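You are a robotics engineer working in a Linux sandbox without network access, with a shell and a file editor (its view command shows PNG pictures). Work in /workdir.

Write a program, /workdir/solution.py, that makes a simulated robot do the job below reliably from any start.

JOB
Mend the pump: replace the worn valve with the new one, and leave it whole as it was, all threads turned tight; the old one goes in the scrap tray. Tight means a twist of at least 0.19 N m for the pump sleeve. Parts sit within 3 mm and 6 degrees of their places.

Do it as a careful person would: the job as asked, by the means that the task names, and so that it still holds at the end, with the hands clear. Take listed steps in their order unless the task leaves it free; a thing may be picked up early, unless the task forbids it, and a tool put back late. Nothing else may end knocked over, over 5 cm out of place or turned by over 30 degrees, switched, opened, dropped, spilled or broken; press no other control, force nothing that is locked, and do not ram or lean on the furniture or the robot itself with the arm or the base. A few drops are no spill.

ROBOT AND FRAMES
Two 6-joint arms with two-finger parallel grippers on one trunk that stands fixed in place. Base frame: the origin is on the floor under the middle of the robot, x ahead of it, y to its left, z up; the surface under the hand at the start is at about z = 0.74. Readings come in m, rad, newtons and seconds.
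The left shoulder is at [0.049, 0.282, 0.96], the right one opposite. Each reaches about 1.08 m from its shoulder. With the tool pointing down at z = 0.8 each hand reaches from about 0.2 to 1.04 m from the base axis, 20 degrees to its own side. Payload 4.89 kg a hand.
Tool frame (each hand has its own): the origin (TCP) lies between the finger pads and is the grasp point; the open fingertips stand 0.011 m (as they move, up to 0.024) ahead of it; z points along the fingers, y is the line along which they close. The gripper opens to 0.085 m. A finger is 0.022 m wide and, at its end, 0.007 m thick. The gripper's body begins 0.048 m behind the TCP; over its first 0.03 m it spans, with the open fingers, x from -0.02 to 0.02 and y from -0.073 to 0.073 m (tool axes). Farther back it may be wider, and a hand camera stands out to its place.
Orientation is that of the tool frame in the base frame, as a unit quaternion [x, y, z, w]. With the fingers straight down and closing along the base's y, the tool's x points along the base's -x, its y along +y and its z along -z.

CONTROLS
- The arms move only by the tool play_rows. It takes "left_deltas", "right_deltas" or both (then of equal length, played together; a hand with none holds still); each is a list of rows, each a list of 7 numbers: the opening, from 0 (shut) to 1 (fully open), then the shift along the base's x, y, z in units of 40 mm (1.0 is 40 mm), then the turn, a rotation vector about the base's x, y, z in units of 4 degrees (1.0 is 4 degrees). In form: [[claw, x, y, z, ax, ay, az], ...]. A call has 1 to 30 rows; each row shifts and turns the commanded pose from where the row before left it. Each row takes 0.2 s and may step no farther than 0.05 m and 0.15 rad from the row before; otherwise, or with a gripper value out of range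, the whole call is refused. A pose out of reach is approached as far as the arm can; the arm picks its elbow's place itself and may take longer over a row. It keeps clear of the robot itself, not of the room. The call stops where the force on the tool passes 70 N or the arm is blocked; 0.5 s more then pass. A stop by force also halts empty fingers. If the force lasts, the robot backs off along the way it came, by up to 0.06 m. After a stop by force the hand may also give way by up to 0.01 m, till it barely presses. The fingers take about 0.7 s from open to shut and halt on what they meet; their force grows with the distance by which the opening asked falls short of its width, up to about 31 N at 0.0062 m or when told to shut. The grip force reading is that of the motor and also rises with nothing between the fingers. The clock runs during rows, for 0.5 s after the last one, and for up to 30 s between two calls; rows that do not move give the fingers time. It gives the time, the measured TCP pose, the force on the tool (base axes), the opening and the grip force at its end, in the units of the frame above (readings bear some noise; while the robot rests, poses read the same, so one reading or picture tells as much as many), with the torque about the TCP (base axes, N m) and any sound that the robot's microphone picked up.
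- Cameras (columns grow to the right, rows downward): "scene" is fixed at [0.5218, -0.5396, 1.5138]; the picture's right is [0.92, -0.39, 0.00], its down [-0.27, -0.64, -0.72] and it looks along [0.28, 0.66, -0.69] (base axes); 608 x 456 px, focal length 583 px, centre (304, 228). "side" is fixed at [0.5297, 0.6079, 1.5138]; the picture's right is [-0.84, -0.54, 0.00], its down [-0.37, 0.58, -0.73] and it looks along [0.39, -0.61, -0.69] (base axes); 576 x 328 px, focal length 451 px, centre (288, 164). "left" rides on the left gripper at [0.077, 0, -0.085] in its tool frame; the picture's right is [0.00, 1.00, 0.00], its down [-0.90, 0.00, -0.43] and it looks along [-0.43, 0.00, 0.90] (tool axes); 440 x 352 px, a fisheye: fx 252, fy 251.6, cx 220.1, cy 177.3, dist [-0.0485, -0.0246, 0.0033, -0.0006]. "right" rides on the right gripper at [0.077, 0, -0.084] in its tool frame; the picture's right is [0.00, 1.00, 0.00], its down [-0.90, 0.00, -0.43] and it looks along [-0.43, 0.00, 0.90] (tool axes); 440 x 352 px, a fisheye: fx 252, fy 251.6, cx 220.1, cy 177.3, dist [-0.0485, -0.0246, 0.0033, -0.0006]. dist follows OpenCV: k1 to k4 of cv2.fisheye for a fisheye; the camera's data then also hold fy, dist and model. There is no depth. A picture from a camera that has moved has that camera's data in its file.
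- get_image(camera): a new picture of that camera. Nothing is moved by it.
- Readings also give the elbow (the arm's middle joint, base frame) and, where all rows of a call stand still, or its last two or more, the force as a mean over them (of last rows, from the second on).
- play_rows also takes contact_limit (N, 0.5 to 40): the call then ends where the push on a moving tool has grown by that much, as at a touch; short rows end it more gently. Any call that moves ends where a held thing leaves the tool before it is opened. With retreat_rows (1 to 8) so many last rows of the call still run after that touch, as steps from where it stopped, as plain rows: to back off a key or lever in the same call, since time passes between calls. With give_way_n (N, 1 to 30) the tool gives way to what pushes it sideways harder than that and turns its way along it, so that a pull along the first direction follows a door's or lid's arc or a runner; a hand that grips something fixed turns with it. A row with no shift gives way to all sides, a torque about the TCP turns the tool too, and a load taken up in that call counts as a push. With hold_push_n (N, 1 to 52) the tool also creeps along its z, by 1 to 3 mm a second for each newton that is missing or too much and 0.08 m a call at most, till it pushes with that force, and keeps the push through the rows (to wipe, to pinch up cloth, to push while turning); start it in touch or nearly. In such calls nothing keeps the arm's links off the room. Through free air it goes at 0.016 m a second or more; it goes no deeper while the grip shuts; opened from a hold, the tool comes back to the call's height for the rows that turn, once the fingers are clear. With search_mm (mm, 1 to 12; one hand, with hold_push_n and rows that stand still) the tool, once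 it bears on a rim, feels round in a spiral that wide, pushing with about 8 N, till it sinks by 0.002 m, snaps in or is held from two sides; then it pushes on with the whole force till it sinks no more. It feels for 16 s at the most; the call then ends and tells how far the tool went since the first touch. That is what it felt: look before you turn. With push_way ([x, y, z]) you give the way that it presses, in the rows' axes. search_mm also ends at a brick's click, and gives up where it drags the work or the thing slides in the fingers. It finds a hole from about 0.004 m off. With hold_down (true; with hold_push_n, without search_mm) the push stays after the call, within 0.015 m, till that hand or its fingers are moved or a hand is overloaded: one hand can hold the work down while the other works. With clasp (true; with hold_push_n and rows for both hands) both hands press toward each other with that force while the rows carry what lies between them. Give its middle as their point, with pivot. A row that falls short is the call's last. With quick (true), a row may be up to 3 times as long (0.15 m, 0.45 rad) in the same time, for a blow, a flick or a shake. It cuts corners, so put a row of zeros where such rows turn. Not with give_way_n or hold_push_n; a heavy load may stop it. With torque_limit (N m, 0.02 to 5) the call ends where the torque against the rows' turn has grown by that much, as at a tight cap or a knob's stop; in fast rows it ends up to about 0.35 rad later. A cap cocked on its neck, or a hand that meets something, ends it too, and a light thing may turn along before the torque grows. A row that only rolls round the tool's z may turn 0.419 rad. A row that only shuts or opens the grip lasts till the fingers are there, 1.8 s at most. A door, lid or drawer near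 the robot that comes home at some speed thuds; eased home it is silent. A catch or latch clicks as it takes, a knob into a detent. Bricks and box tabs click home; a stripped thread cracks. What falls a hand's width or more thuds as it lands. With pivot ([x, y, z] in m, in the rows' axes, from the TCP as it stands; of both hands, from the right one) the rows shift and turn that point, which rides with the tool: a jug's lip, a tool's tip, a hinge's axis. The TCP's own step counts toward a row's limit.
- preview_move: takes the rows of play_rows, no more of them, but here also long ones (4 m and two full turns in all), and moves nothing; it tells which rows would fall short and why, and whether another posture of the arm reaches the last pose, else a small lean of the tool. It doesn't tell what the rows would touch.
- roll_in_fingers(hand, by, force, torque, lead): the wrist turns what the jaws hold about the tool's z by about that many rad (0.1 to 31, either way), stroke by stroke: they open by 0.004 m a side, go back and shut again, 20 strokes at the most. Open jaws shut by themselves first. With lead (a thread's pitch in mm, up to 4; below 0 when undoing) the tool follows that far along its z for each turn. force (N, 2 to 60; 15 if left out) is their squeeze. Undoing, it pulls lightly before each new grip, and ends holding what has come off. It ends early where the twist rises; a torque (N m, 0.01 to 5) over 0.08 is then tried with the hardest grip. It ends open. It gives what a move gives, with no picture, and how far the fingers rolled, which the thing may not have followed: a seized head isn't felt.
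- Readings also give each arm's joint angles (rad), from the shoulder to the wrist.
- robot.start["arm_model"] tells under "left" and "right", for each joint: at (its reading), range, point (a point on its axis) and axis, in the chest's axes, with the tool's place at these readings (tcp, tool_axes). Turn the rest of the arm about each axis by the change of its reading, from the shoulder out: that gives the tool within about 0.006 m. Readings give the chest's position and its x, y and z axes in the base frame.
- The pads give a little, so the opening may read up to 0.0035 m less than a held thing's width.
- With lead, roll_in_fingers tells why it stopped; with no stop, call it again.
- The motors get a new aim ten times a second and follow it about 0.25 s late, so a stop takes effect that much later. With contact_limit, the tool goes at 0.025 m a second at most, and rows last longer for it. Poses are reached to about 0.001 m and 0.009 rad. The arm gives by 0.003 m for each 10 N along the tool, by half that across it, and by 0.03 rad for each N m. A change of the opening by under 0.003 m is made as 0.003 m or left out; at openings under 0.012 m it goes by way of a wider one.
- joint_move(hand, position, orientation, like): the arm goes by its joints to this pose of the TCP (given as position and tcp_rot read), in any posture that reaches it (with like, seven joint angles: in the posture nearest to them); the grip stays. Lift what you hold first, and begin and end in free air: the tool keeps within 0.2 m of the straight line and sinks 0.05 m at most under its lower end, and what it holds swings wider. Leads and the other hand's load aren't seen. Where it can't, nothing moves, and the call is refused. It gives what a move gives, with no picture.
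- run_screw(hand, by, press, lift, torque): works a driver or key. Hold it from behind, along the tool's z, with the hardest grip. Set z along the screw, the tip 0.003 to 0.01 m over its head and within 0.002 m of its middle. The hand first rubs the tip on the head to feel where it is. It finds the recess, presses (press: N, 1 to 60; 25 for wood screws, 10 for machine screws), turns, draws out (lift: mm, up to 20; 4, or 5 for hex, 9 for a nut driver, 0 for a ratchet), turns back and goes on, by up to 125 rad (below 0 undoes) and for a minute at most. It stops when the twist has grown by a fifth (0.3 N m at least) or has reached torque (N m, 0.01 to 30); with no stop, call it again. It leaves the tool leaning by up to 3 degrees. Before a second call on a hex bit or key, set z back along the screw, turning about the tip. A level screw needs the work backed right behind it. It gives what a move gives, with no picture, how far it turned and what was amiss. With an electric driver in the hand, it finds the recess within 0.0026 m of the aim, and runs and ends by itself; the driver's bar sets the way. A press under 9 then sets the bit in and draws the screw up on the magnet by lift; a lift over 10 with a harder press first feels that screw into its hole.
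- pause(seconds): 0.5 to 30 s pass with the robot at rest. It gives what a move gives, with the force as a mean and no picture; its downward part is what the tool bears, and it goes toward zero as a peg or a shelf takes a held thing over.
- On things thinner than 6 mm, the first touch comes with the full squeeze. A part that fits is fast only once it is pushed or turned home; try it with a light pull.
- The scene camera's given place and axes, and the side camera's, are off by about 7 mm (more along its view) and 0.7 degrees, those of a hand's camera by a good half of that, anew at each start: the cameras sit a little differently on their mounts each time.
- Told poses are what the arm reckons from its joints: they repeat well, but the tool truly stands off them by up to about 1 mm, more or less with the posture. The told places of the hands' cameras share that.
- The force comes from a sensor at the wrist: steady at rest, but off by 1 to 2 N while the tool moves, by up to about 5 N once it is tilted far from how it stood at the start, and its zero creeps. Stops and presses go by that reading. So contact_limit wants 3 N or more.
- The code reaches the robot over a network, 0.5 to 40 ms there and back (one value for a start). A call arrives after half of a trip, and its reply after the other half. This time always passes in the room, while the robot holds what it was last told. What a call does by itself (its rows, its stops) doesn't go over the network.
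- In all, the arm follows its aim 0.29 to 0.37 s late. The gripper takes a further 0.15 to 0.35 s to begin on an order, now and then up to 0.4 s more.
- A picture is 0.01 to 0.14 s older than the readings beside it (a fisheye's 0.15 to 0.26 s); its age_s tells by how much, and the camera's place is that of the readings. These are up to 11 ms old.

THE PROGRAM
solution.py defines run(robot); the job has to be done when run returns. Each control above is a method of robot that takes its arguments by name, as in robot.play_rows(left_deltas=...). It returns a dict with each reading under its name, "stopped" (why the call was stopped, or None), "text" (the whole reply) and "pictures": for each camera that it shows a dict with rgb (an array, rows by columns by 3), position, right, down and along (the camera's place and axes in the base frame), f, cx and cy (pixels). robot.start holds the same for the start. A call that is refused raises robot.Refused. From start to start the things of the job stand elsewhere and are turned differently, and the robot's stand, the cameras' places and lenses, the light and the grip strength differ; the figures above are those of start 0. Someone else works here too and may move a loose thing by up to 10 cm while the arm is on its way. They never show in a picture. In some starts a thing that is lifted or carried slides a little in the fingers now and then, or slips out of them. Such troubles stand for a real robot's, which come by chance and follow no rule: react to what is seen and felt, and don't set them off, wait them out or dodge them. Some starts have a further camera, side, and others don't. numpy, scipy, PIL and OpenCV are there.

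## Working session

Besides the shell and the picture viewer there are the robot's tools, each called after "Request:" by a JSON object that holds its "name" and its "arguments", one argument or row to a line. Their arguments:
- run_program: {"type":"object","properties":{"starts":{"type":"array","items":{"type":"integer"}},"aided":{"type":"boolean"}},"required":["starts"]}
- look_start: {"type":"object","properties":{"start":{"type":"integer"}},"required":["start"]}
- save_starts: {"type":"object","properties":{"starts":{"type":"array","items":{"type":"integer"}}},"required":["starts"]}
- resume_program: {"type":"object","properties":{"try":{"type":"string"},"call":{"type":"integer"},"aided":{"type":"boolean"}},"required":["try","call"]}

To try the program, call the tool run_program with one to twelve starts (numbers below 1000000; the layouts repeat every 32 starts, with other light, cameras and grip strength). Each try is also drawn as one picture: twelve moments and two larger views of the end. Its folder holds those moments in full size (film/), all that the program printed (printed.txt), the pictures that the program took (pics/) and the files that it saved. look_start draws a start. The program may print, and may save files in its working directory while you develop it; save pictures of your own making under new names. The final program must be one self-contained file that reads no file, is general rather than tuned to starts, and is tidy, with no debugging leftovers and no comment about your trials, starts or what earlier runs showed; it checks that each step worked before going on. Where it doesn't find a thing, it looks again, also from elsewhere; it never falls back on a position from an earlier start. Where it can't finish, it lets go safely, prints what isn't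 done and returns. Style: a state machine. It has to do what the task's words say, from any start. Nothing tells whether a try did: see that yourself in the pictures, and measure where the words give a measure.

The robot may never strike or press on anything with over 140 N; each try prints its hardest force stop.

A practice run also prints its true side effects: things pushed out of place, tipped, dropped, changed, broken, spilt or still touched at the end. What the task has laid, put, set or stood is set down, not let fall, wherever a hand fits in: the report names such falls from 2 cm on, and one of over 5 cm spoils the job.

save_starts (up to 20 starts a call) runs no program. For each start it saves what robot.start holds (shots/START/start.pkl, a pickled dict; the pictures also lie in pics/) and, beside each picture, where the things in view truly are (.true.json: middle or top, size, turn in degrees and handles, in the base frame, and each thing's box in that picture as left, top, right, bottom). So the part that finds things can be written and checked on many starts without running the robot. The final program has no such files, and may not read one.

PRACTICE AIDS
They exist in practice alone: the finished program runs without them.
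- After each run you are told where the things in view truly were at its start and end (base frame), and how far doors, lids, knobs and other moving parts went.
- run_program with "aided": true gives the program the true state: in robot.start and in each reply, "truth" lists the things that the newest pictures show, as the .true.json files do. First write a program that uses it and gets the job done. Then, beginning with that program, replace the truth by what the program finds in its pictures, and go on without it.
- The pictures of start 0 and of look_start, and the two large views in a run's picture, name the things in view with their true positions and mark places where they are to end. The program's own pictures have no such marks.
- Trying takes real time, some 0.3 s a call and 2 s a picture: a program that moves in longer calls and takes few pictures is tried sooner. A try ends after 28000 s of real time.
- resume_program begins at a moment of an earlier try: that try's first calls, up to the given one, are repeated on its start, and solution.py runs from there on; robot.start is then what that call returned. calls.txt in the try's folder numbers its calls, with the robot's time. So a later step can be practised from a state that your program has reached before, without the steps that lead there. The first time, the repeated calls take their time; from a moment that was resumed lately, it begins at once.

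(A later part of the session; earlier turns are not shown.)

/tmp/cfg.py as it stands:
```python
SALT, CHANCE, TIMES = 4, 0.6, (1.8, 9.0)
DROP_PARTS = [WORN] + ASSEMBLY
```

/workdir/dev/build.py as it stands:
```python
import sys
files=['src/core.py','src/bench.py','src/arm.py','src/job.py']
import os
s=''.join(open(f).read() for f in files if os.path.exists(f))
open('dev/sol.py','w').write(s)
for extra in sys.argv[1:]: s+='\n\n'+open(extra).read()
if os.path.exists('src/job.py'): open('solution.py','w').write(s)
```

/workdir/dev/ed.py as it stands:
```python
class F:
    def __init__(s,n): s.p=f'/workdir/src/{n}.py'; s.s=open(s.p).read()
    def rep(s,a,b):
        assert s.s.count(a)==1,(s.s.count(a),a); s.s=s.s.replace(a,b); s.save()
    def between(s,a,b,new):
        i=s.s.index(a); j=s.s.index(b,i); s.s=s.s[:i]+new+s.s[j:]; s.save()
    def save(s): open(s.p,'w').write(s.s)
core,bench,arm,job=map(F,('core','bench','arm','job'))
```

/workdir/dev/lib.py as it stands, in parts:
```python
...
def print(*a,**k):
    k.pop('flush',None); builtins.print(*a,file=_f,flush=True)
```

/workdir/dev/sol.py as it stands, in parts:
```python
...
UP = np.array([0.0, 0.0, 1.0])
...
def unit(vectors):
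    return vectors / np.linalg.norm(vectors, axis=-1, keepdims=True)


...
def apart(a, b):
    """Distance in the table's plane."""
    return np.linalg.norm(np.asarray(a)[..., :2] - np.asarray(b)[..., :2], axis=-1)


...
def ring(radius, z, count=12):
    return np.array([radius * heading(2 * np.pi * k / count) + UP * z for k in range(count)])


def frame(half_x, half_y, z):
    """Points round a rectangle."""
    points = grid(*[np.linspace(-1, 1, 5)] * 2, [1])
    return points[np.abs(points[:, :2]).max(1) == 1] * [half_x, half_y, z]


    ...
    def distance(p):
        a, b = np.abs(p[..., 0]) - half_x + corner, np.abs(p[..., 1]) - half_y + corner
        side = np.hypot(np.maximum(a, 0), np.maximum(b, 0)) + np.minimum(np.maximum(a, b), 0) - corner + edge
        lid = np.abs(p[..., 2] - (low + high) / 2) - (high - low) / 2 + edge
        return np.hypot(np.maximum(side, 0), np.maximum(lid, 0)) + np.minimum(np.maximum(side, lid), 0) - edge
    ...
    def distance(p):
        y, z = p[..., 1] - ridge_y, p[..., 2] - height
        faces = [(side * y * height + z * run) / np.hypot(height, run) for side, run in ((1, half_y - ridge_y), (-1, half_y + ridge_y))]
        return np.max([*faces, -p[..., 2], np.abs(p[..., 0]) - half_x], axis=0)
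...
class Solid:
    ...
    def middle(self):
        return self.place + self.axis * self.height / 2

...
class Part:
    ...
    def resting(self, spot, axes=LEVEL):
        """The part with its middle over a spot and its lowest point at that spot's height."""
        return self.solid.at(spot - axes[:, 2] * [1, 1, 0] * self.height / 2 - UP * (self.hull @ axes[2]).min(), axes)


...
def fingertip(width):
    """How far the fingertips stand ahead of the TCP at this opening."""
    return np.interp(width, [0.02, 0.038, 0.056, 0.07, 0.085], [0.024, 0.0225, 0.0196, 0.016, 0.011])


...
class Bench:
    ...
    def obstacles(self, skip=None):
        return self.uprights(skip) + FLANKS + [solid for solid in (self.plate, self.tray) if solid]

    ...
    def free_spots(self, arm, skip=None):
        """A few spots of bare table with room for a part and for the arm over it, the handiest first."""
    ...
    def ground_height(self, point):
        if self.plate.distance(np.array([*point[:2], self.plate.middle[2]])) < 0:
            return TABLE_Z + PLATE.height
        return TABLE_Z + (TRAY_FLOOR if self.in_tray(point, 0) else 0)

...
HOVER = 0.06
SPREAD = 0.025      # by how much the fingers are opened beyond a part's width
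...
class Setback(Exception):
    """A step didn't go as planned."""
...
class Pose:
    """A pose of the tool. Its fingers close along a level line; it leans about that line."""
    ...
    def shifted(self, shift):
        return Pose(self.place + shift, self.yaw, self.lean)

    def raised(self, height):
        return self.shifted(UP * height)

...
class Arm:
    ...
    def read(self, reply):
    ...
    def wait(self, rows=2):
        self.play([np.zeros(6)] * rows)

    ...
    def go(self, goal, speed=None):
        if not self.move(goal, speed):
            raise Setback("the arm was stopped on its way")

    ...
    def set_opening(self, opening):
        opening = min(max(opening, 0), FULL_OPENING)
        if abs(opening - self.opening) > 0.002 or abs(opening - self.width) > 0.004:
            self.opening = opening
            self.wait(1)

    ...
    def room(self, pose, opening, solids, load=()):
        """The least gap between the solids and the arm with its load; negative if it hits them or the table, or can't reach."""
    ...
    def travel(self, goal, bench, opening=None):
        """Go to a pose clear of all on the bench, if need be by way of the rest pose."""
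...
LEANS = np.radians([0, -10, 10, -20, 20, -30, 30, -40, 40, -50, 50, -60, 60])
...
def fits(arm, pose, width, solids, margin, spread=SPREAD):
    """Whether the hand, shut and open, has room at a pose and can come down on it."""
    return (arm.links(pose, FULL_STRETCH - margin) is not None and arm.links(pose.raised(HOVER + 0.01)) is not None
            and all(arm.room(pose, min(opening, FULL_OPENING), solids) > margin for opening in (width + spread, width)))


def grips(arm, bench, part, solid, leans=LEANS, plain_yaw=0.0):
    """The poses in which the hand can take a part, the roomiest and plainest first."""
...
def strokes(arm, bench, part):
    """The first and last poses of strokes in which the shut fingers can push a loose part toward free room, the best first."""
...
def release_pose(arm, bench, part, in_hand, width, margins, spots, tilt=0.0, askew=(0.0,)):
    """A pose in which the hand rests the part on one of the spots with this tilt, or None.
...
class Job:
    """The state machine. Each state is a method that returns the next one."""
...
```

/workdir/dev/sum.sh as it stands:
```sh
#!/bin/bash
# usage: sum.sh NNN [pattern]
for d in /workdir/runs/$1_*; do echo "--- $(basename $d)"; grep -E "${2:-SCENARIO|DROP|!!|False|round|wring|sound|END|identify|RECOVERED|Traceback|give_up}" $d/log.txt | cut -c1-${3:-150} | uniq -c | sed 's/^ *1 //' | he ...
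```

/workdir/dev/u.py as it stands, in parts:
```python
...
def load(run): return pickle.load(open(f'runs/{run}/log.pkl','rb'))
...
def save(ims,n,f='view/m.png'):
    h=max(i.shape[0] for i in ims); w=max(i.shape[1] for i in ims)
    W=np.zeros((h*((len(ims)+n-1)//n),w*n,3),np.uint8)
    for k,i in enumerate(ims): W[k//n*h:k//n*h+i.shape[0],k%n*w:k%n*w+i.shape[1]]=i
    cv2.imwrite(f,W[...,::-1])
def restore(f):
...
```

Request:
{"name": "run_program", "arguments": {
  "starts": [1048,1049,1050,1051,1052,1053,1054,1055,1056,1057,1058,1074],
  "aided": true
}}

```text
start 1048: the program ran to its end; ended at 526 s after 283 calls; force stops 0; side effects: none; picture: runs/045_start1048/film.png
truly, at the start (base frame, m): new valve middle [0.628, 0.105, 0.757], turned 100.0 degrees; pump plunger middle [0.74, 0.15, 0.875], turned -90.0 degrees; pump sleeve middle [0.74, 0.15, 0.842], turned -90.0 degrees; scrap tray top [0.861, -0.188, 0.744], turned -70.0 degrees; scrap tray middle [0.861, -0.188, 0.751], turned -70.0 degrees
truly, at the end (base frame, m): new valve middle [0.74, 0.149, 0.828], turned 100.0 degrees; pump plunger middle [0.74, 0.149, 0.875], turned -91.0 degrees; pump sleeve middle [0.74, 0.15, 0.842], turned -91.0 degrees; worn valve middle [0.857, -0.19, 0.761], turned -105.0 degrees; scrap tray top [0.861, -0.188, 0.744], turned -70.0 degrees
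The pump is mended: the new valve is in, the sleeve is tight and the worn valve lies in the tray.

start 1049: the program ran to its end; ended at 525 s after 273 calls; force stops 0; side effects: none; picture: runs/045_start1049/film.png
truly, at the start (base frame, m): new valve middle [0.903, 0.144, 0.757], turned -30.0 degrees; pump plunger middle [0.79, 0.15, 0.875], turned -90.0 degrees; pump sleeve middle [0.79, 0.15, 0.842], turned -90.0 degrees; scrap tray top [0.818, -0.041, 0.744], turned 3.0 degrees; scrap tray middle [0.818, -0.041, 0.751], turned 3.0 degrees
truly, at the end (base frame, m): pump plunger middle [0.789, 0.15, 0.875], turned -99.0 degrees; pump sleeve middle [0.79, 0.15, 0.842], turned -91.0 degrees; worn valve middle [0.818, -0.044, 0.761], turned -90.0 degrees; scrap tray top [0.818, -0.041, 0.744], turned 3.0 degrees
The pump is mended: the new valve is in, the sleeve is tight and the worn valve lies in the tray.

start 1050: the program ran to its end; ended at 501 s after 272 calls; force stops 0; side effects: none; picture: runs/045_start1050/film.png
truly, at the start (base frame, m): new valve middle [0.906, 0.241, 0.757], turned 108.0 degrees; pump plunger middle [0.79, 0.2, 0.875], turned -90.0 degrees; pump sleeve middle [0.79, 0.2, 0.842], turned -90.0 degrees; scrap tray top [0.859, -0.05, 0.744], turned 42.0 degrees
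truly, at the end (base frame, m): new valve middle [0.79, 0.2, 0.828], turned 108.0 degrees; pump plunger middle [0.79, 0.2, 0.875], turned -90.0 degrees; pump sleeve middle [0.79, 0.2, 0.842], turned -91.0 degrees; worn valve middle [0.858, -0.044, 0.761], turned -76.0 degrees; scrap tray top [0.859, -0.05, 0.744], turned 42.0 degrees
The pump is mended: the new valve is in, the sleeve is tight and the worn valve lies in the tray.

start 1051: the program ran to its end; ended at 488 s after 266 calls; force stops 0; side effects: none; picture: runs/045_start1051/film.png
truly, at the start (base frame, m): new valve middle [0.79, 0.129, 0.757], turned -29.0 degrees; pump plunger middle [0.79, 0.25, 0.875], turned -90.0 degrees; pump sleeve middle [0.79, 0.25, 0.842], turned -90.0 degrees; scrap tray top [0.776, 0.003, 0.744], turned 141.0 degrees
truly, at the end (base frame, m): pump plunger middle [0.79, 0.249, 0.875], turned -90.0 degrees; pump sleeve middle [0.79, 0.25, 0.842], turned -92.0 degrees; worn valve middle [0.772, -0.004, 0.761], turned -90.0 degrees; scrap tray top [0.776, 0.003, 0.744], turned 141.0 degrees
The pump is mended: the new valve is in, the sleeve is tight and the worn valve lies in the tray.

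start 1052: the program ran to its end; ended at 510 s after 266 calls; force stops 0; side effects: none; picture: runs/045_start1052/film.png
truly, at the start (base frame, m): new valve middle [0.801, 0.088, 0.757], turned -49.0 degrees; pump plunger middle [0.89, 0.2, 0.875], turned -90.0 degrees; pump sleeve middle [0.89, 0.2, 0.842], turned -90.0 degrees; scrap tray top [0.889, -0.024, 0.744], turned 172.0 degrees
truly, at the end (base frame, m): new valve middle [0.89, 0.199, 0.828], turned -49.0 degrees; pump plunger middle [0.889, 0.199, 0.875], turned -90.0 degrees; pump sleeve middle [0.89, 0.2, 0.842], turned -91.0 degrees; worn valve middle [0.89, -0.027, 0.761], turned -90.0 degrees; scrap tray top [0.889, -0.024, 0.744], turned 172.0 degrees
The pump is mended: the new valve is in, the sleeve is tight and the worn valve lies in the tray.

start 1053: the program ran to its end; ended at 513 s after 264 calls; force stops 0; side effects: none; picture: runs/045_start1053/film.png
truly, at the start (base frame, m): new valve middle [0.806, 0.113, 0.757], turned -13.0 degrees; pump plunger middle [0.89, 0.2, 0.875], turned -90.0 degrees; pump sleeve middle [0.89, 0.2, 0.842], turned -90.0 degrees; scrap tray top [0.852, -0.058, 0.744], turned -62.0 degrees
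truly, at the end (base frame, m): new valve middle [0.89, 0.199, 0.828], turned -13.0 degrees; pump plunger middle [0.89, 0.199, 0.875], turned -90.0 degrees; pump sleeve middle [0.89, 0.2, 0.842], turned -91.0 degrees; worn valve middle [0.85, -0.066, 0.761], turned -90.0 degrees; scrap tray top [0.852, -0.058, 0.744], turned -62.0 degrees
The pump is mended: the new valve is in, the sleeve is tight and the worn valve lies in the tray.

start 1054: the program ran to its end; ended at 499 s after 267 calls; force stops 0; side effects: none; picture: runs/045_start1054/film.png
truly, at the start (base frame, m): new valve middle [0.715, 0.284, 0.757], turned 141.0 degrees; pump plunger middle [0.79, 0.2, 0.875], turned -90.0 degrees; pump sleeve middle [0.79, 0.2, 0.842], turned -90.0 degrees; scrap tray top [0.904, -0.007, 0.744], turned -90.0 degrees
truly, at the end (base frame, m): new valve middle [0.79, 0.201, 0.828], turned 140.0 degrees; pump plunger middle [0.79, 0.2, 0.875], turned -90.0 degrees; pump sleeve middle [0.79, 0.2, 0.842], turned -101.0 degrees; worn valve middle [0.906, -0.01, 0.761], turned -105.0 degrees; scrap tray top [0.904, -0.007, 0.744], turned -90.0 degrees
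The pump is mended: the new valve is in, the sleeve is tight and the worn valve lies in the tray.

start 1055: the program ran to its end; ended at 552 s after 292 calls; force stops 0; side effects: none; picture: runs/045_start1055/film.png
truly, at the start (base frame, m): new valve middle [0.794, -0.186, 0.757], turned -31.0 degrees; pump plunger middle [0.84, 0.1, 0.875], turned -90.0 degrees; pump sleeve middle [0.84, 0.1, 0.842], turned -90.0 degrees; scrap tray top [0.81, -0.06, 0.744], turned -14.0 degrees
truly, at the end (base frame, m): new valve middle [0.84, 0.099, 0.828], turned -10.0 degrees; pump plunger middle [0.84, 0.099, 0.875], turned -90.0 degrees; pump sleeve middle [0.84, 0.1, 0.842], turned -84.0 degrees; worn valve middle [0.812, -0.06, 0.761], turned -90.0 degrees; scrap tray top [0.81, -0.06, 0.744], turned -14.0 degrees
The pump is mended: the new valve is in, the sleeve is tight and the worn valve lies in the tray.

start 1056: the program ran to its end; ended at 595 s after 281 calls; force stops 0; side effects: none; picture: runs/045_start1056/film.png
truly, at the start (base frame, m): new valve middle [0.954, 0.072, 0.757], turned 80.0 degrees; pump plunger middle [0.79, 0.1, 0.875], turned -90.0 degrees; pump sleeve middle [0.79, 0.1, 0.842], turned -90.0 degrees; scrap tray top [0.724, -0.129, 0.744], turned -38.0 degrees; scrap tray middle [0.724, -0.129, 0.751], turned -38.0 degrees
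truly, at the end (base frame, m): new valve middle [0.855, 0.152, 0.749], turned -132.0 degrees; valve guide middle [0.63, -0.01, 0.754], turned -90.0 degrees; pump bellows middle [0.671, 0.22, 0.763], turned -90.0 degrees; pump plunger middle [0.79, 0.261, 0.757], turned -90.0 degrees; pump sleeve middle [0.65, 0.1, 0.771], turned -90.0 degrees; worn valve middle [0.72, -0.131, 0.761], turned -90.0 degrees; scrap tray top [0.724, -0.129, 0.744], turned -38.0 degrees
Stopped, because the step 'search' kept failing. Not done: the new valve isn't in the pump; the valve guide isn't in the pump; the pump bellows isn't in the pump; the pump plunger isn't in the pump; the pump sleeve isn't in the pump; the sleeve isn't proven tight.

start 1057: the program ran to its end; ended at 498 s after 272 calls; force stops 0; side effects: none; picture: runs/045_start1057/film.png
truly, at the start (base frame, m): new valve middle [0.905, 0.194, 0.757], turned -59.0 degrees; pump plunger middle [0.79, 0.2, 0.875], turned -90.0 degrees; pump sleeve middle [0.79, 0.2, 0.842], turned -90.0 degrees; scrap tray top [0.716, -0.038, 0.744], turned -73.0 degrees; scrap tray middle [0.716, -0.038, 0.751], turned -73.0 degrees
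truly, at the end (base frame, m): new valve middle [0.79, 0.2, 0.828], turned -58.0 degrees; pump plunger middle [0.79, 0.201, 0.875], turned -105.0 degrees; pump sleeve middle [0.79, 0.2, 0.842], turned -91.0 degrees; worn valve middle [0.715, -0.041, 0.761], turned -90.0 degrees; scrap tray top [0.716, -0.038, 0.744], turned -73.0 degrees
The pump is mended: the new valve is in, the sleeve is tight and the worn valve lies in the tray.

start 1058: the program ran to its end; ended at 506 s after 272 calls; force stops 0; side effects: none; picture: runs/045_start1058/film.png
truly, at the start (base frame, m): new valve middle [0.894, 0.008, 0.757], turned -131.0 degrees; pump plunger middle [0.79, 0.1, 0.875], turned -90.0 degrees; pump sleeve middle [0.79, 0.1, 0.842], turned -90.0 degrees; scrap tray top [0.708, -0.167, 0.744], turned -151.0 degrees; scrap tray middle [0.708, -0.167, 0.751], turned -151.0 degrees
truly, at the end (base frame, m): new valve middle [0.79, 0.101, 0.828], turned -130.0 degrees; pump plunger middle [0.79, 0.1, 0.875], turned -91.0 degrees; pump sleeve middle [0.79, 0.1, 0.842], turned -92.0 degrees; worn valve middle [0.706, -0.165, 0.761], turned -89.0 degrees; scrap tray top [0.708, -0.167, 0.744], turned -151.0 degrees
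The pump is mended: the new valve is in, the sleeve is tight and the worn valve lies in the tray.

start 1074: the program ran to its end; ended at 591 s after 282 calls; force stops 0; side effects: none; picture: runs/045_start1074/film.png
truly, at the start (base frame, m): new valve middle [0.739, -0.224, 0.757], turned 111.0 degrees; pump plunger middle [0.81, -0.3, 0.875], turned 90.0 degrees; pump sleeve middle [0.81, -0.3, 0.842], turned 90.0 degrees; scrap tray top [0.846, -0.124, 0.744], turned 102.0 degrees; pump leaflet middle [0.583, -0.326, 0.873], turned 92.0 degrees
truly, at the end (base frame, m): new valve middle [0.81, -0.299, 0.828], turned 109.0 degrees; pump plunger middle [0.81, -0.3, 0.875], turned 101.0 degrees; pump sleeve middle [0.81, -0.3, 0.842], turned 96.0 degrees; worn valve middle [0.85, -0.121, 0.761], turned 90.0 degrees; scrap tray top [0.846, -0.124, 0.744], turned 102.0 degrees; pump leaflet middle [0.583, -0.326, 0.873], turned 92.0 degrees
The pump is mended: the new valve is in, the sleeve is tight and the worn valve lies in the tray.
```

```bash
cd /workdir; n=$(grep -n "pick_up new valve" runs/045_start1056/log.txt | head -1 | cut -d: -f1); tail -n +$n runs/045_start1056/log.txt | cut -c1-160 | head -50; ls runs/045_start1056;  dev/sum.sh 045 'DROP|!!|round|sound|RECOVERED|Traceback|give_up' 130 4 | grep -v "^---" -B1
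```

```text
== pick_up new valve pump t=253 call 133
   plan left aside [0.948 0.075 0.783] yaw -30 lean -20
   track True at [0.9536, 0.0713, 0.757] tilt 0 az -0 err [-0.4, -0.7, 0.0] truetilt 0
   track True at [0.9539, 0.0716, 0.757] tilt 0 az 0 err [-0.1, -0.4, 0.0] truetilt 0
   take True 0.0099 [9.4, 0.0, 43.6] y 0.3
== set_down new valve pump t=267 call 144
   stop: play_rows stopped in row 5 (left hand): the held thing left the tool; the commanded pose is now the measured one
  !! Setback('a part slipped out of the fingers')
== recover new valve pump t=269 call 145
== search new valve None t=273 call 149
   identify True 26 [0.954 0.071 0.751] at [0.9541, 0.0701, 0.757] tilt 0 az -0 err [-0.9, -0.9, 0.0] truetilt 0
== pick_up new valve pump t=284 call 158
   plan left aside [0.949 0.073 0.783] yaw -30 lean -20
   track True at [0.9545, 0.07, 0.757] tilt 0 az -0 err [-0.5, -1.0, 0.0] truetilt 0
   track True at [0.9543, 0.07, 0.757] tilt 0 az 0 err [-0.7, -1.0, 0.0] truetilt 0
   take True 0.0096 [9.8, 0.0, 41.9] y 0.1
== set_down new valve pump t=296 call 167
   stop: play_rows stopped in row 10 (left hand): the held thing left the tool; the commanded pose is now the measured one
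  !! Setback('a part slipped out of the fingers')
== recover new valve pump t=299 call 168
== search new valve None t=303 call 172
   identify True 31 [0.858 0.138 0.751] at [0.8584, 0.1349, 0.7503] tilt 100 az -106 err [1.4, 0.9, 1.3] truetilt 104
== pick_up new valve aside t=316 call 181
   !! no grip
== nudge new valve aside t=316 call 181
== search new valve None t=338 call 187
   identify True 34 [0.856 0.158 0.751] at [0.8547, 0.1523, 0.7499] tilt 108 az -101 err [0.7, 0.3, 0.9] truetilt 104
== pick_up new valve aside t=350 call 196
   !! no grip
== nudge new valve aside t=350 call 196
  !! OutOfReach('the new valve is out of reach')
== recover new valve aside t=350 call 196
== search new valve None t=368 call 199
   identify True 37 [0.856 0.156 0.751] at [0.8553, 0.1522, 0.751] tilt 101 az -106 err [1.3, 0.2, 2.0] truetilt 104
== pick_up new valve aside t=383 call 208
   !! no grip
== nudge new valve aside t=383 call 208
== search new valve None t=409 call 212
   identify True 40 [0.858 0.158 0.751] at [0.8549, 0.1522, 0.7506] tilt 108 az -101 err [-0.1, 0.2, 1.6] truetilt 104
== pick_up new valve aside t=421 call 221
   !! no grip
== nudge new valve aside t=421 call 221
  !! OutOfReach('the new valve is out of reach')
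== recover new valve aside t=421 call 221
== search new valve None t=439 call 224
   identify True 43 [0.856 0.156 0.751] at [0.8554, 0.1525, 0.7502] tilt 100 az -102 err [0.4, 0.5, 1.2] truetilt 104
== pick_up new valve aside t=454 call 234
   !! no grip
== nudge new valve aside t=454 call 234
== search new valve None t=482 call 239
bench.pkl
calls.txt
fail_181.pkl
fail_196.pkl
fail_208.pkl
fail_221.pkl
fail_234.pkl
fail_248.pkl
fail_263.pkl
fail_277.pkl
film
film.png
log.pkl
log.txt
pics
printed.txt
solution.py
--- 045_start1049
  !! feel_down Setback('a part slipped out of the fingers')
  !! Setback('a part slipped out of the fingers')
--
--- 045_start1056
      2   !! Setback('a part slipped out of the fingers')
      2    !! no grip
  !! OutOfReach('the new valve is out of reach')
      2    !! no grip
--- 045_start1057
  !! Setback('a part slipped out of the fingers')
```

```bash
cd /workdir; python3 dev/build.py >/dev/null; cat > /tmp/v.py <<'EOF'
exec(open('dev/u.py').read())
ims=[]
L=load('045_start1056')
for i in (30,31,33,34): ims.append(L[i]['cam']['rgb'])
save(ims,2)
j,d=restore('runs/045_start1056/fail_181.pkl'); b=j.bench
print(b.pump,b.plate.axes[:,0],b.spout.axes[:,0],b.leaflet.place,b.leaflet.axes[:,0],{p.name:s.middle for p,s in b.loose.items()})
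EOF
python3 /tmp/v.py; sed -n '181,187p' runs/045_start1056/calls.txt; grep -n "stop:" runs/045_start1056/log.txt | tail -3
```

```text
[0.79 0.1  0.74] [-1. -0.  0.] [ 0.4  -0.92  0.  ] [1.14 0.15 0.74] [ 0.14 -0.99  0.  ] {'pump sleeve': array([0.65, 0.1 , 0.77]), 'pump plunger': array([0.79, 0.26, 0.76]), 'pump bellows': array([0.67, 0.22, 0.76]), 'valve guide': array([ 0.63, -0.01,  0.75]), 'worn valve': array([ 0.72, -0.13,  0.76]), 'new valve': array([0.86, 0.13, 0.75])}
181 315.5 s get_image
182 323.5 s play_rows
183 329.2 s play_rows
184 330.5 s play_rows
185 333.6 s play_rows
186 336.4 s play_rows
187 338.3 s play_rows
11:   stop: roll_in_fingers it has come off its thread and is still held
47:   stop: play_rows stopped in row 5 (left hand): the held thing left the tool; the commanded pose is now the measured one
58:   stop: play_rows stopped in row 10 (left hand): the held thing left the tool; the commanded pose is now the measured one
```

View /workdir/view/m.png

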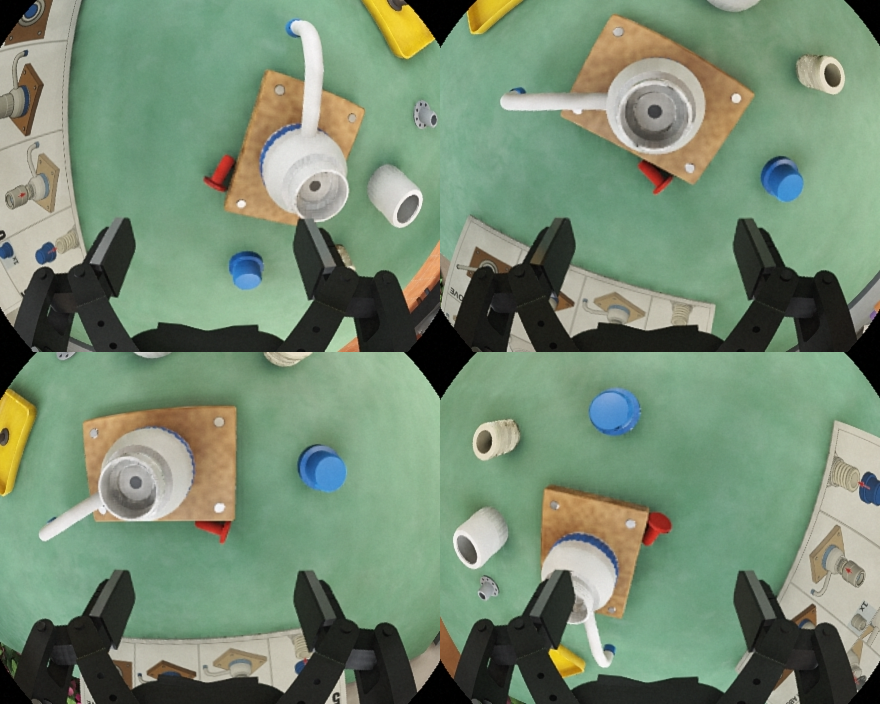

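```bash
cd /workdir; cat > dev/t_stroke.py <<'EOF'
exec(open('dev/u.py').read())
for f in sys.argv[1:]:
    j,d=restore(f); b=j.bench; p=j.part; s=b.loose[p]; t=time.time()
    print(f.split('/',1)[1],p.name,s.middle.round(3).tolist(),'tilt %.0f az %.0f'%(np.degrees(s.tilt),np.degrees(s.azimuth)))
    j.arms.sort(key=lambda a:apart(a.base,b.pump))
    for a,first,last in islice(((a,*k) for a in j.arms for k in strokes(a,b,p)),3):
        print('   ',a.side,((first.place+first.axes[:,2]*fingertip(0)-s.middle*[1,1,0]-[0,0,.74])*1000).round(),((last.place-first.place)*1000).round(),'yaw %.0f lean %.0f'%(np.degrees(first.yaw),np.degrees(first.lean)))
    print('    %.1f s'%(time.time()-t))
EOF
python3 dev/t_stroke.py runs/045_start1056/fail_{181,196,208}.pkl runs/037_start194/fail_219.pkl runs/037_start162/fail_256.pkl runs/036_start193/fail_263.pkl
```

```text
045_start1056/fail_181.pkl new valve [0.858, 0.135, 0.75] tilt 100 az -106
    left [  0. -34.   9.] [ 0. 90.  0.] yaw -120 lean -20
    left [  0. -34.   9.] [  0. 130.   0.] yaw -120 lean -20
    left [  0. -34.   9.] [ 0. 50.  0.] yaw -120 lean -20
    6.3 s
045_start1056/fail_196.pkl new valve [0.855, 0.152, 0.75] tilt 108 az -101
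    14.0 s
045_start1056/fail_208.pkl new valve [0.855, 0.152, 0.751] tilt 101 az -106
    left [ 0. 36.  9.] [  0. -25.   0.] yaw -90 lean 0
    left [ 0. 36.  9.] [  0. -50.   0.] yaw -90 lean -10
    12.6 s
037_start194/fail_219.pkl valve guide [0.71, 0.045, 0.755] tilt 117 az 21
    11.1 s
037_start162/fail_256.pkl new valve [0.835, 0.06, 0.775] tilt 0 az -180
    12.5 s
036_start193/fail_263.pkl valve guide [0.739, 0.162, 0.772] tilt 0 az 0
    1.3 s
```

```bash
cd /workdir; cat > /tmp/e.py <<'EOF'
exec(open('dev/ed.py').read())
arm.between('def strokes(','def release_pose(','''def strokes(arm, bench, part):
    """The first and last poses of strokes in which the shut fingers can push a loose part toward free room, the best first."""
    solid, solids, spots = bench.loose[part], bench.obstacles(part), bench.free_spots(arm, part) or [bench.pump]
    hull, shares = solid.place + part.hull @ solid.axes.T, np.linspace(0, 1, 11)
    floor = bench.ground_height(solid.middle) + 0.003

    def cost(shift):
        goal = solid.middle + shift
        return apart(spots, goal).min() - 5 * min([0.08] + [other.distance(goal) for other in solids])

    def jams(shift, other):
        return other.distance(hull + shares[:, None, None] * shift).min() < min(other.distance(hull).min(), 0) - 0.002

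    for shift in sorted(np.vstack([ring(length, 0, 16) @ bench.plate.axes.T for length in (0.025, 0.05, 0.09, 0.13)]), key=cost):
        if any(jams(shift, other) for other in solids):
            continue
        way = unit(shift)
        behind = solid.middle + way * (((hull - solid.middle) @ way).min() - 0.016)
        for lean, aside, yaw in product(LEANS[:7], (0, 0.006, -0.006), np.arctan2(way[1], way[0]) + np.pi / 2 * np.arange(-4, 5)):
            tips = np.array([*behind[:2], floor + 0.011 * abs(np.sin(lean))]) + aside * np.cross(UP, way)
            first = Pose(tips - Pose(tips, yaw, lean).axes[:, 2] * fingertip(0), yaw, lean)
            if arm.room(first, 0, [solid]) > 0 and all(fits(arm, first.shifted(share * shift), 0, solids, 0.003, 0) for share in shares):
                yield first, first.shifted(shift)
                break


''')
EOF
python3 /tmp/e.py; python3 dev/build.py; python3 dev/t_stroke.py runs/045_start1056/fail_{181,196,208}.pkl runs/037_start194/fail_219.pkl runs/037_start162/fail_256.pkl runs/036_start193/fail_263.pkl; grep -l "== nudge" runs/*/log.txt | tr '\n' ' '
```

```text
045_start1056/fail_181.pkl new valve [0.858, 0.135, 0.75] tilt 100 az -106
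    left [  0. -34.   3.] [-0. 90.  0.] yaw 0 lean 0
    left [  0. -34.   3.] [ -0. 130.   0.] yaw 0 lean 0
    left [  0. -34.   3.] [-0. 50.  0.] yaw 0 lean 0
    2.6 s
045_start1056/fail_196.pkl new valve [0.855, 0.152, 0.75] tilt 108 az -101
    left [  6. -34.   3.] [ -0. 130.   0.] yaw 0 lean 0
    left [  6. -34.   3.] [-0. 90.  0.] yaw 0 lean 0
    left [  6. -34.   3.] [-0. 50.  0.] yaw 0 lean 0
    1.6 s
045_start1056/fail_208.pkl new valve [0.855, 0.152, 0.751] tilt 101 az -106
    left [  6. -34.   3.] [ -0. 130.   0.] yaw 0 lean 0
    left [  6. -34.   3.] [-0. 90.  0.] yaw 0 lean 0
    left [  6. -34.   3.] [-0. 50.  0.] yaw 0 lean 0
    1.6 s
037_start194/fail_219.pkl valve guide [0.71, 0.045, 0.755] tilt 117 az 21
    4.9 s
037_start162/fail_256.pkl new valve [0.835, 0.06, 0.775] tilt 0 az -180
    4.6 s
036_start193/fail_263.pkl valve guide [0.739, 0.162, 0.772] tilt 0 az 0
    3.7 s
runs/029_start165/log.txt runs/030_start170/log.txt runs/031_start170/log.txt runs/032_start170/log.txt runs/033_start179/log.txt runs/033_start186/log.txt runs/033_start188/log.txt runs/034_start188/log.txt runs/036_start193/log.txt runs/037_start162/log.txt runs/037_start194/log.txt runs/037_start198/log.txt runs/045_start1056/log.txt 
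```

```bash
cd /workdir; sed -i 's/floor = bench.ground_height(solid.middle) + 0.003/floor = bench.ground_height(solid.middle) + 0.004/' src/arm.py; python3 dev/build.py; cat > /tmp/t.py <<'EOF'
exec(open('dev/u.py').read())
import sol
for f in sys.argv[1:]:
    j,d=restore(f); b=j.bench; p=j.part; s=b.loose[p]
    for spread in (0.025,0.014,0.008):
        sol.fits.__defaults__=(spread,)
        g=list(islice(grips(j.main_arm,b,p,s),3))
        print(f.split('/',1)[1],spread,[(round(np.degrees(x.yaw)),round(np.degrees(x.lean))) for x in g])
EOF
python3 /tmp/t.py runs/045_start1056/fail_{181,196}.pkl runs/037_start194/fail_219.pkl runs/037_start162/fail_256.pkl runs/036_start193/fail_263.pkl $(for d in runs/03[3-7]_*; do ls $d/fail_*.pkl 2>/dev/null | head -1; done | grep -v "193\|162\|194") 2>&1 | tail -40
```

```text
045_start1056/fail_181.pkl 0.025 []
045_start1056/fail_181.pkl 0.014 []
045_start1056/fail_181.pkl 0.008 []
045_start1056/fail_196.pkl 0.025 []
045_start1056/fail_196.pkl 0.014 []
045_start1056/fail_196.pkl 0.008 []
037_start194/fail_219.pkl 0.025 []
037_start194/fail_219.pkl 0.014 []
037_start194/fail_219.pkl 0.008 []
037_start162/fail_256.pkl 0.025 []
037_start162/fail_256.pkl 0.014 []
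037_start162/fail_256.pkl 0.008 []
036_start193/fail_263.pkl 0.025 []
036_start193/fail_263.pkl 0.014 [(75, -30), (-105, 30), (75, -40)]
036_start193/fail_263.pkl 0.008 [(75, -20), (-105, 20), (75, -30)]
033_start179/fail_486.pkl 0.025 []
033_start179/fail_486.pkl 0.014 []
033_start179/fail_486.pkl 0.008 []
Traceback (most recent call last):
  File "/tmp/t.py", line 4, in <module>
    j,d=restore(f); b=j.bench; p=j.part; s=b.loose[p]
                                           ~~~~~~~^^^
KeyError: Part(name='worn valve', steps=[(0.013, 0.004, 0.0005), (0.005, 0.034, 0.0005)], hem=0.002, seat=0.071, width=0.01, grip=0.026, rim=0.0, colour=None)
```

```bash
cd /workdir; cat > dev/wall.py <<'EOF'
# dev only: spills each part once beside the plate, to practise the recovery
import random
_D = {}
def _spill(j):
    a, b, p = j.arm, j.bench, j.part
    if not _D: _D.update(r=random.Random(int(a.robot.start['pictures']['scene']['rgb'].astype(int).sum()) + SALT), done=set())
    r = _D['r']
    if p in _D['done'] or p not in DROP_PARTS or not a.held or (j.goal != 'pump'): return
    _D['done'].add(p)
    for _ in range(3000):
        gap = p.radius + r.uniform(0.0, 0.012)
        pts = frame(0.054 + gap, 0.074 + gap, 0); i = r.randrange(len(pts))
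        spot = b.plate.place + b.plate.axes @ (pts[i] + [r.uniform(-.004, .004), r.uniform(-.004, .004), 0]) + UP * r.uniform(0.006, 0.02)
        yaw, lean = r.uniform(-3, 3), r.choice((-1, 1)) * r.uniform(0.75, 1.1)
        axes = Pose(spot, yaw, lean).axes
        s = p.resting(spot, axes @ a.in_hand.axes)
        pose = Pose(s.place - axes @ a.in_hand.place, yaw, lean)
        load = a.in_hand.place + p.hull @ a.in_hand.axes.T
        if fits(a, pose, a.width, b.obstacles(p), 0.003) and a.room(pose, a.width, b.obstacles(p), load) > 0.002:
            try: a.travel(pose.raised(HOVER), b)
            except OutOfReach: continue
            a.go(pose, 0.05); a.held = None; a.set_opening(a.width + SPREAD); a.robot.pause(seconds=1.0)
            a.go(pose.raised(HOVER)); a.opening = 0; a.wait(1)
            L('   DROP', p.name, 'at', np.round(spot, 3), 'call', _T['n'])
            raise Setback('dev: spilled')
_put = Job.put_in
def put_in(j):
    _spill(j); return _put(j)
Job.put_in = put_in
EOF
echo 'SALT = 1
DROP_PARTS = ASSEMBLY' > /tmp/cfg.py; python3 dev/build.py dev/trace.py /tmp/cfg.py dev/wall.py
```

```text
(no output)
```

Request:
{"name": "run_program", "arguments": {
  "starts": [1100,1101,1102,1103,1104,1105,1107,1108,1109,1110,1111,1112],
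  "aided": true
}}

```text
start 1100: the program ran to its end; ended at 953 s after 583 calls; force stops 0; side effects: none; picture: runs/046_start1100/film.png
truly, at the start (base frame, m): new valve middle [0.925, 0.027, 0.757], turned 136.0 degrees; pump plunger middle [0.74, 0.2, 0.875], turned -90.0 degrees; pump sleeve middle [0.74, 0.2, 0.842], turned -90.0 degrees; scrap tray top [0.712, -0.048, 0.744], turned 91.0 degrees; scrap tray middle [0.712, -0.048, 0.751], turned 91.0 degrees
truly, at the end (base frame, m): new valve middle [0.739, 0.2, 0.828], turned -132.0 degrees; pump plunger middle [0.741, 0.2, 0.875], turned 18.0 degrees; pump sleeve middle [0.74, 0.2, 0.842], turned -55.0 degrees; worn valve middle [0.711, -0.053, 0.761], turned -89.0 degrees; scrap tray top [0.712, -0.048, 0.744], turned 91.0 degrees
The pump is mended: the new valve is in, the sleeve is tight and the worn valve lies in the tray.

start 1101: the program ran to its end; ended at 987 s after 596 calls; force stops 0; side effects: none; picture: runs/046_start1101/film.png
truly, at the start (base frame, m): new valve middle [0.95, 0.077, 0.757], turned -101.0 degrees; pump plunger middle [0.79, 0.1, 0.875], turned -90.0 degrees; pump sleeve middle [0.79, 0.1, 0.842], turned -90.0 degrees; scrap tray top [0.787, -0.213, 0.744], turned 128.0 degrees; scrap tray middle [0.787, -0.213, 0.751], turned 128.0 degrees
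truly, at the end (base frame, m): new valve middle [0.79, 0.1, 0.828], turned 49.0 degrees; pump plunger middle [0.79, 0.1, 0.875], turned 63.0 degrees; pump sleeve middle [0.79, 0.1, 0.842], turned -96.0 degrees; worn valve middle [0.787, -0.219, 0.761], turned -90.0 degrees; scrap tray top [0.787, -0.213, 0.744], turned 128.0 degrees
The pump is mended: the new valve is in, the sleeve is tight and the worn valve lies in the tray.

start 1102: the program ran to its end; ended at 863 s after 497 calls; force stops 0; side effects: none; picture: runs/046_start1102/film.png
truly, at the start (base frame, m): new valve middle [0.88, 0.119, 0.757], turned -31.0 degrees; pump plunger middle [0.79, 0.2, 0.875], turned -90.0 degrees; pump sleeve middle [0.79, 0.2, 0.842], turned -90.0 degrees; scrap tray top [0.829, -0.072, 0.744], turned -102.0 degrees
truly, at the end (base frame, m): new valve middle [0.79, 0.201, 0.828], turned -135.0 degrees; pump plunger middle [0.791, 0.2, 0.875], turned -34.0 degrees; pump sleeve middle [0.79, 0.2, 0.842], turned -59.0 degrees; worn valve middle [0.828, -0.075, 0.761], turned -111.0 degrees; scrap tray top [0.829, -0.072, 0.744], turned -102.0 degrees
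The pump is mended: the new valve is in, the sleeve is tight and the worn valve lies in the tray.

start 1103: the program ran to its end; ended at 795 s after 475 calls; force stops 0; side effects: none; picture: runs/046_start1103/film.png
truly, at the start (base frame, m): new valve middle [0.952, -0.03, 0.757], turned -161.0 degrees; pump plunger middle [0.84, 0.15, 0.875], turned -90.0 degrees; pump sleeve middle [0.84, 0.15, 0.842], turned -90.0 degrees; scrap tray top [0.867, -0.15, 0.744], turned -118.0 degrees
truly, at the end (base frame, m): new valve middle [0.84, 0.15, 0.828], turned 164.0 degrees; valve guide middle [0.851, 0.051, 0.754], turned -39.0 degrees; pump bellows middle [0.72, 0.03, 0.763], turned -90.0 degrees; pump plunger middle [0.841, 0.31, 0.757], turned -90.0 degrees; pump sleeve middle [0.7, 0.15, 0.771], turned -91.0 degrees; worn valve middle [0.866, -0.154, 0.761], turned -120.0 degrees; scrap tray top [0.867, -0.15, 0.744], turned -118.0 degrees
Stopped, because the step 'search' kept failing. Not done: the valve guide isn't in the pump; the pump bellows isn't in the pump; the pump plunger isn't in the pump; the pump sleeve isn't in the pump; the sleeve isn't proven tight.

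start 1104: the program ran to its end; ended at 814 s after 462 calls; force stops 0; side effects: none; picture: runs/046_start1104/film.png
truly, at the start (base frame, m): new valve middle [0.777, 0.0, 0.757], turned -99.0 degrees; pump plunger middle [0.69, 0.1, 0.875], turned -90.0 degrees; pump sleeve middle [0.69, 0.1, 0.842], turned -90.0 degrees; scrap tray top [0.655, -0.089, 0.744], turned -107.0 degrees; scrap tray middle [0.655, -0.089, 0.751], turned -107.0 degrees
truly, at the end (base frame, m): new valve middle [0.69, 0.099, 0.828], turned -125.0 degrees; pump plunger middle [0.689, 0.1, 0.875], turned 35.0 degrees; pump sleeve middle [0.69, 0.1, 0.842], turned -84.0 degrees; worn valve middle [0.651, -0.093, 0.761], turned -91.0 degrees; scrap tray top [0.655, -0.089, 0.744], turned -107.0 degrees
The pump is mended: the new valve is in, the sleeve is tight and the worn valve lies in the tray.

start 1105: the program ran to its end; ended at 983 s after 583 calls; force stops 0; side effects: none; picture: runs/046_start1105/film.png
truly, at the start (base frame, m): new valve middle [0.882, 0.115, 0.757], turned -113.0 degrees; pump plunger middle [0.79, 0.1, 0.875], turned -90.0 degrees; pump sleeve middle [0.79, 0.1, 0.842], turned -90.0 degrees; scrap tray top [0.907, -0.119, 0.744], turned 132.0 degrees
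truly, at the end (base frame, m): new valve middle [0.79, 0.1, 0.828], turned 35.0 degrees; pump plunger middle [0.79, 0.1, 0.875], turned 141.0 degrees; pump sleeve middle [0.79, 0.1, 0.842], turned 108.0 degrees; worn valve middle [0.904, -0.121, 0.761], turned -91.0 degrees; scrap tray top [0.907, -0.119, 0.744], turned 132.0 degrees
The pump is mended: the new valve is in, the sleeve is tight and the worn valve lies in the tray.

start 1107: the program ran to its end; ended at 970 s after 544 calls; force stops 0; side effects: none; picture: runs/046_start1107/film.png
truly, at the start (base frame, m): new valve middle [0.973, -0.003, 0.757], turned -115.0 degrees; pump plunger middle [0.79, 0.1, 0.875], turned -90.0 degrees; pump sleeve middle [0.79, 0.1, 0.842], turned -90.0 degrees; scrap tray top [0.771, -0.166, 0.744], turned -28.0 degrees
truly, at the end (base frame, m): new valve middle [0.79, 0.1, 0.828], turned -151.0 degrees; pump plunger middle [0.79, 0.1, 0.875], turned -149.0 degrees; pump sleeve middle [0.79, 0.1, 0.842], turned -74.0 degrees; worn valve middle [0.772, -0.172, 0.761], turned -90.0 degrees; scrap tray top [0.771, -0.166, 0.744], turned -28.0 degrees
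The pump is mended: the new valve is in, the sleeve is tight and the worn valve lies in the tray.

start 1108: the program ran to its end; ended at 998 s after 603 calls; force stops 0; side effects: none; picture: runs/046_start1108/film.png
truly, at the start (base frame, m): new valve middle [0.912, 0.046, 0.757], turned 67.0 degrees; pump plunger middle [0.84, 0.2, 0.875], turned -90.0 degrees; pump sleeve middle [0.84, 0.2, 0.842], turned -90.0 degrees; scrap tray top [0.813, 0.035, 0.744], turned 102.0 degrees
truly, at the end (base frame, m): new valve middle [0.84, 0.2, 0.828], turned 28.0 degrees; pump plunger middle [0.839, 0.199, 0.875], turned 14.0 degrees; pump sleeve middle [0.84, 0.2, 0.842], turned 108.0 degrees; worn valve middle [0.819, 0.032, 0.761], turned -90.0 degrees; scrap tray top [0.813, 0.035, 0.744], turned 102.0 degrees
The pump is mended: the new valve is in, the sleeve is tight and the worn valve lies in the tray.

start 1109: the program ran to its end; ended at 984 s after 540 calls; force stops 0; side effects: none; picture: runs/046_start1109/film.png
truly, at the start (base frame, m): new valve middle [0.896, -0.187, 0.757], turned -27.0 degrees; pump plunger middle [0.79, 0.05, 0.875], turned -90.0 degrees; pump sleeve middle [0.79, 0.05, 0.842], turned -90.0 degrees; scrap tray top [0.658, -0.05, 0.744], turned -154.0 degrees; scrap tray middle [0.658, -0.05, 0.751], turned -154.0 degrees
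truly, at the end (base frame, m): new valve middle [0.724, -0.011, 0.749], turned 19.0 degrees; valve guide middle [0.55, 0.049, 0.754], turned -90.0 degrees; pump bellows middle [0.69, 0.198, 0.763], turned -91.0 degrees; pump plunger middle [0.791, 0.209, 0.757], turned -90.0 degrees; pump sleeve middle [0.649, 0.099, 0.771], turned -90.0 degrees; worn valve middle [0.656, -0.054, 0.761], turned -90.0 degrees; scrap tray top [0.658, -0.05, 0.744], turned -154.0 degrees
Stopped, because the step 'search' kept failing. Not done: the new valve isn't in the pump; the valve guide isn't in the pump; the pump bellows isn't in the pump; the pump plunger isn't in the pump; the pump sleeve isn't in the pump; the sleeve isn't proven tight.

start 1110: the program ran to its end; ended at 951 s after 533 calls; force stops 0; side effects: none; picture: runs/046_start1110/film.png
truly, at the start (base frame, m): new valve middle [0.855, -0.123, 0.757], turned -22.0 degrees; pump plunger middle [0.79, 0.05, 0.875], turned -90.0 degrees; pump sleeve middle [0.79, 0.05, 0.842], turned -90.0 degrees; scrap tray top [0.699, -0.12, 0.744], turned 159.0 degrees; scrap tray middle [0.699, -0.12, 0.751], turned 159.0 degrees
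truly, at the end (base frame, m): pump plunger middle [0.79, 0.05, 0.875], turned 113.0 degrees; pump sleeve middle [0.79, 0.05, 0.842], turned -89.0 degrees; worn valve middle [0.696, -0.123, 0.761], turned -90.0 degrees; scrap tray top [0.698, -0.121, 0.744], turned 159.0 degrees
The pump is mended: the new valve is in, the sleeve is tight and the worn valve lies in the tray.

start 1111: the program ran to its end; ended at 1047 s after 596 calls; force stops 0; side effects: none; picture: runs/046_start1111/film.png
truly, at the start (base frame, m): new valve middle [0.831, 0.114, 0.757], turned 79.0 degrees; pump plunger middle [0.69, 0.1, 0.875], turned -90.0 degrees; pump sleeve middle [0.69, 0.1, 0.842], turned -90.0 degrees; scrap tray top [0.876, -0.133, 0.744], turned 81.0 degrees
truly, at the end (base frame, m): new valve middle [0.691, 0.1, 0.828], turned 139.0 degrees; pump plunger middle [0.69, 0.1, 0.875], turned 162.0 degrees; pump sleeve middle [0.69, 0.1, 0.842], turned 142.0 degrees; worn valve middle [0.875, -0.131, 0.761], turned -105.0 degrees; scrap tray top [0.877, -0.133, 0.744], turned 81.0 degrees
The pump is mended: the new valve is in, the sleeve is tight and the worn valve lies in the tray.

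start 1112: the program ran to its end; ended at 682 s after 363 calls; force stops 0; side effects: none; picture: runs/046_start1112/film.png
truly, at the start (base frame, m): new valve middle [0.628, 0.105, 0.757], turned 100.0 degrees; pump plunger middle [0.74, 0.15, 0.875], turned -90.0 degrees; pump sleeve middle [0.74, 0.15, 0.842], turned -90.0 degrees; scrap tray top [0.861, -0.188, 0.744], turned -70.0 degrees
truly, at the end (base frame, m): new valve middle [0.74, 0.149, 0.828], turned 119.0 degrees; valve guide middle [0.745, 0.056, 0.754], turned 125.0 degrees; pump bellows middle [0.701, -0.01, 0.763], turned -90.0 degrees; pump plunger middle [0.741, 0.309, 0.757], turned -90.0 degrees; pump sleeve middle [0.6, 0.2, 0.771], turned -90.0 degrees; worn valve middle [0.857, -0.191, 0.761], turned -105.0 degrees; scrap tray top [0.861, -0.188, 0.744], turned -70.0 degrees
Stopped, because the step 'search' kept failing. Not done: the valve guide isn't in the pump; the pump bellows isn't in the pump; the pump plunger isn't in the pump; the pump sleeve isn't in the pump; the sleeve isn't proven tight.
```

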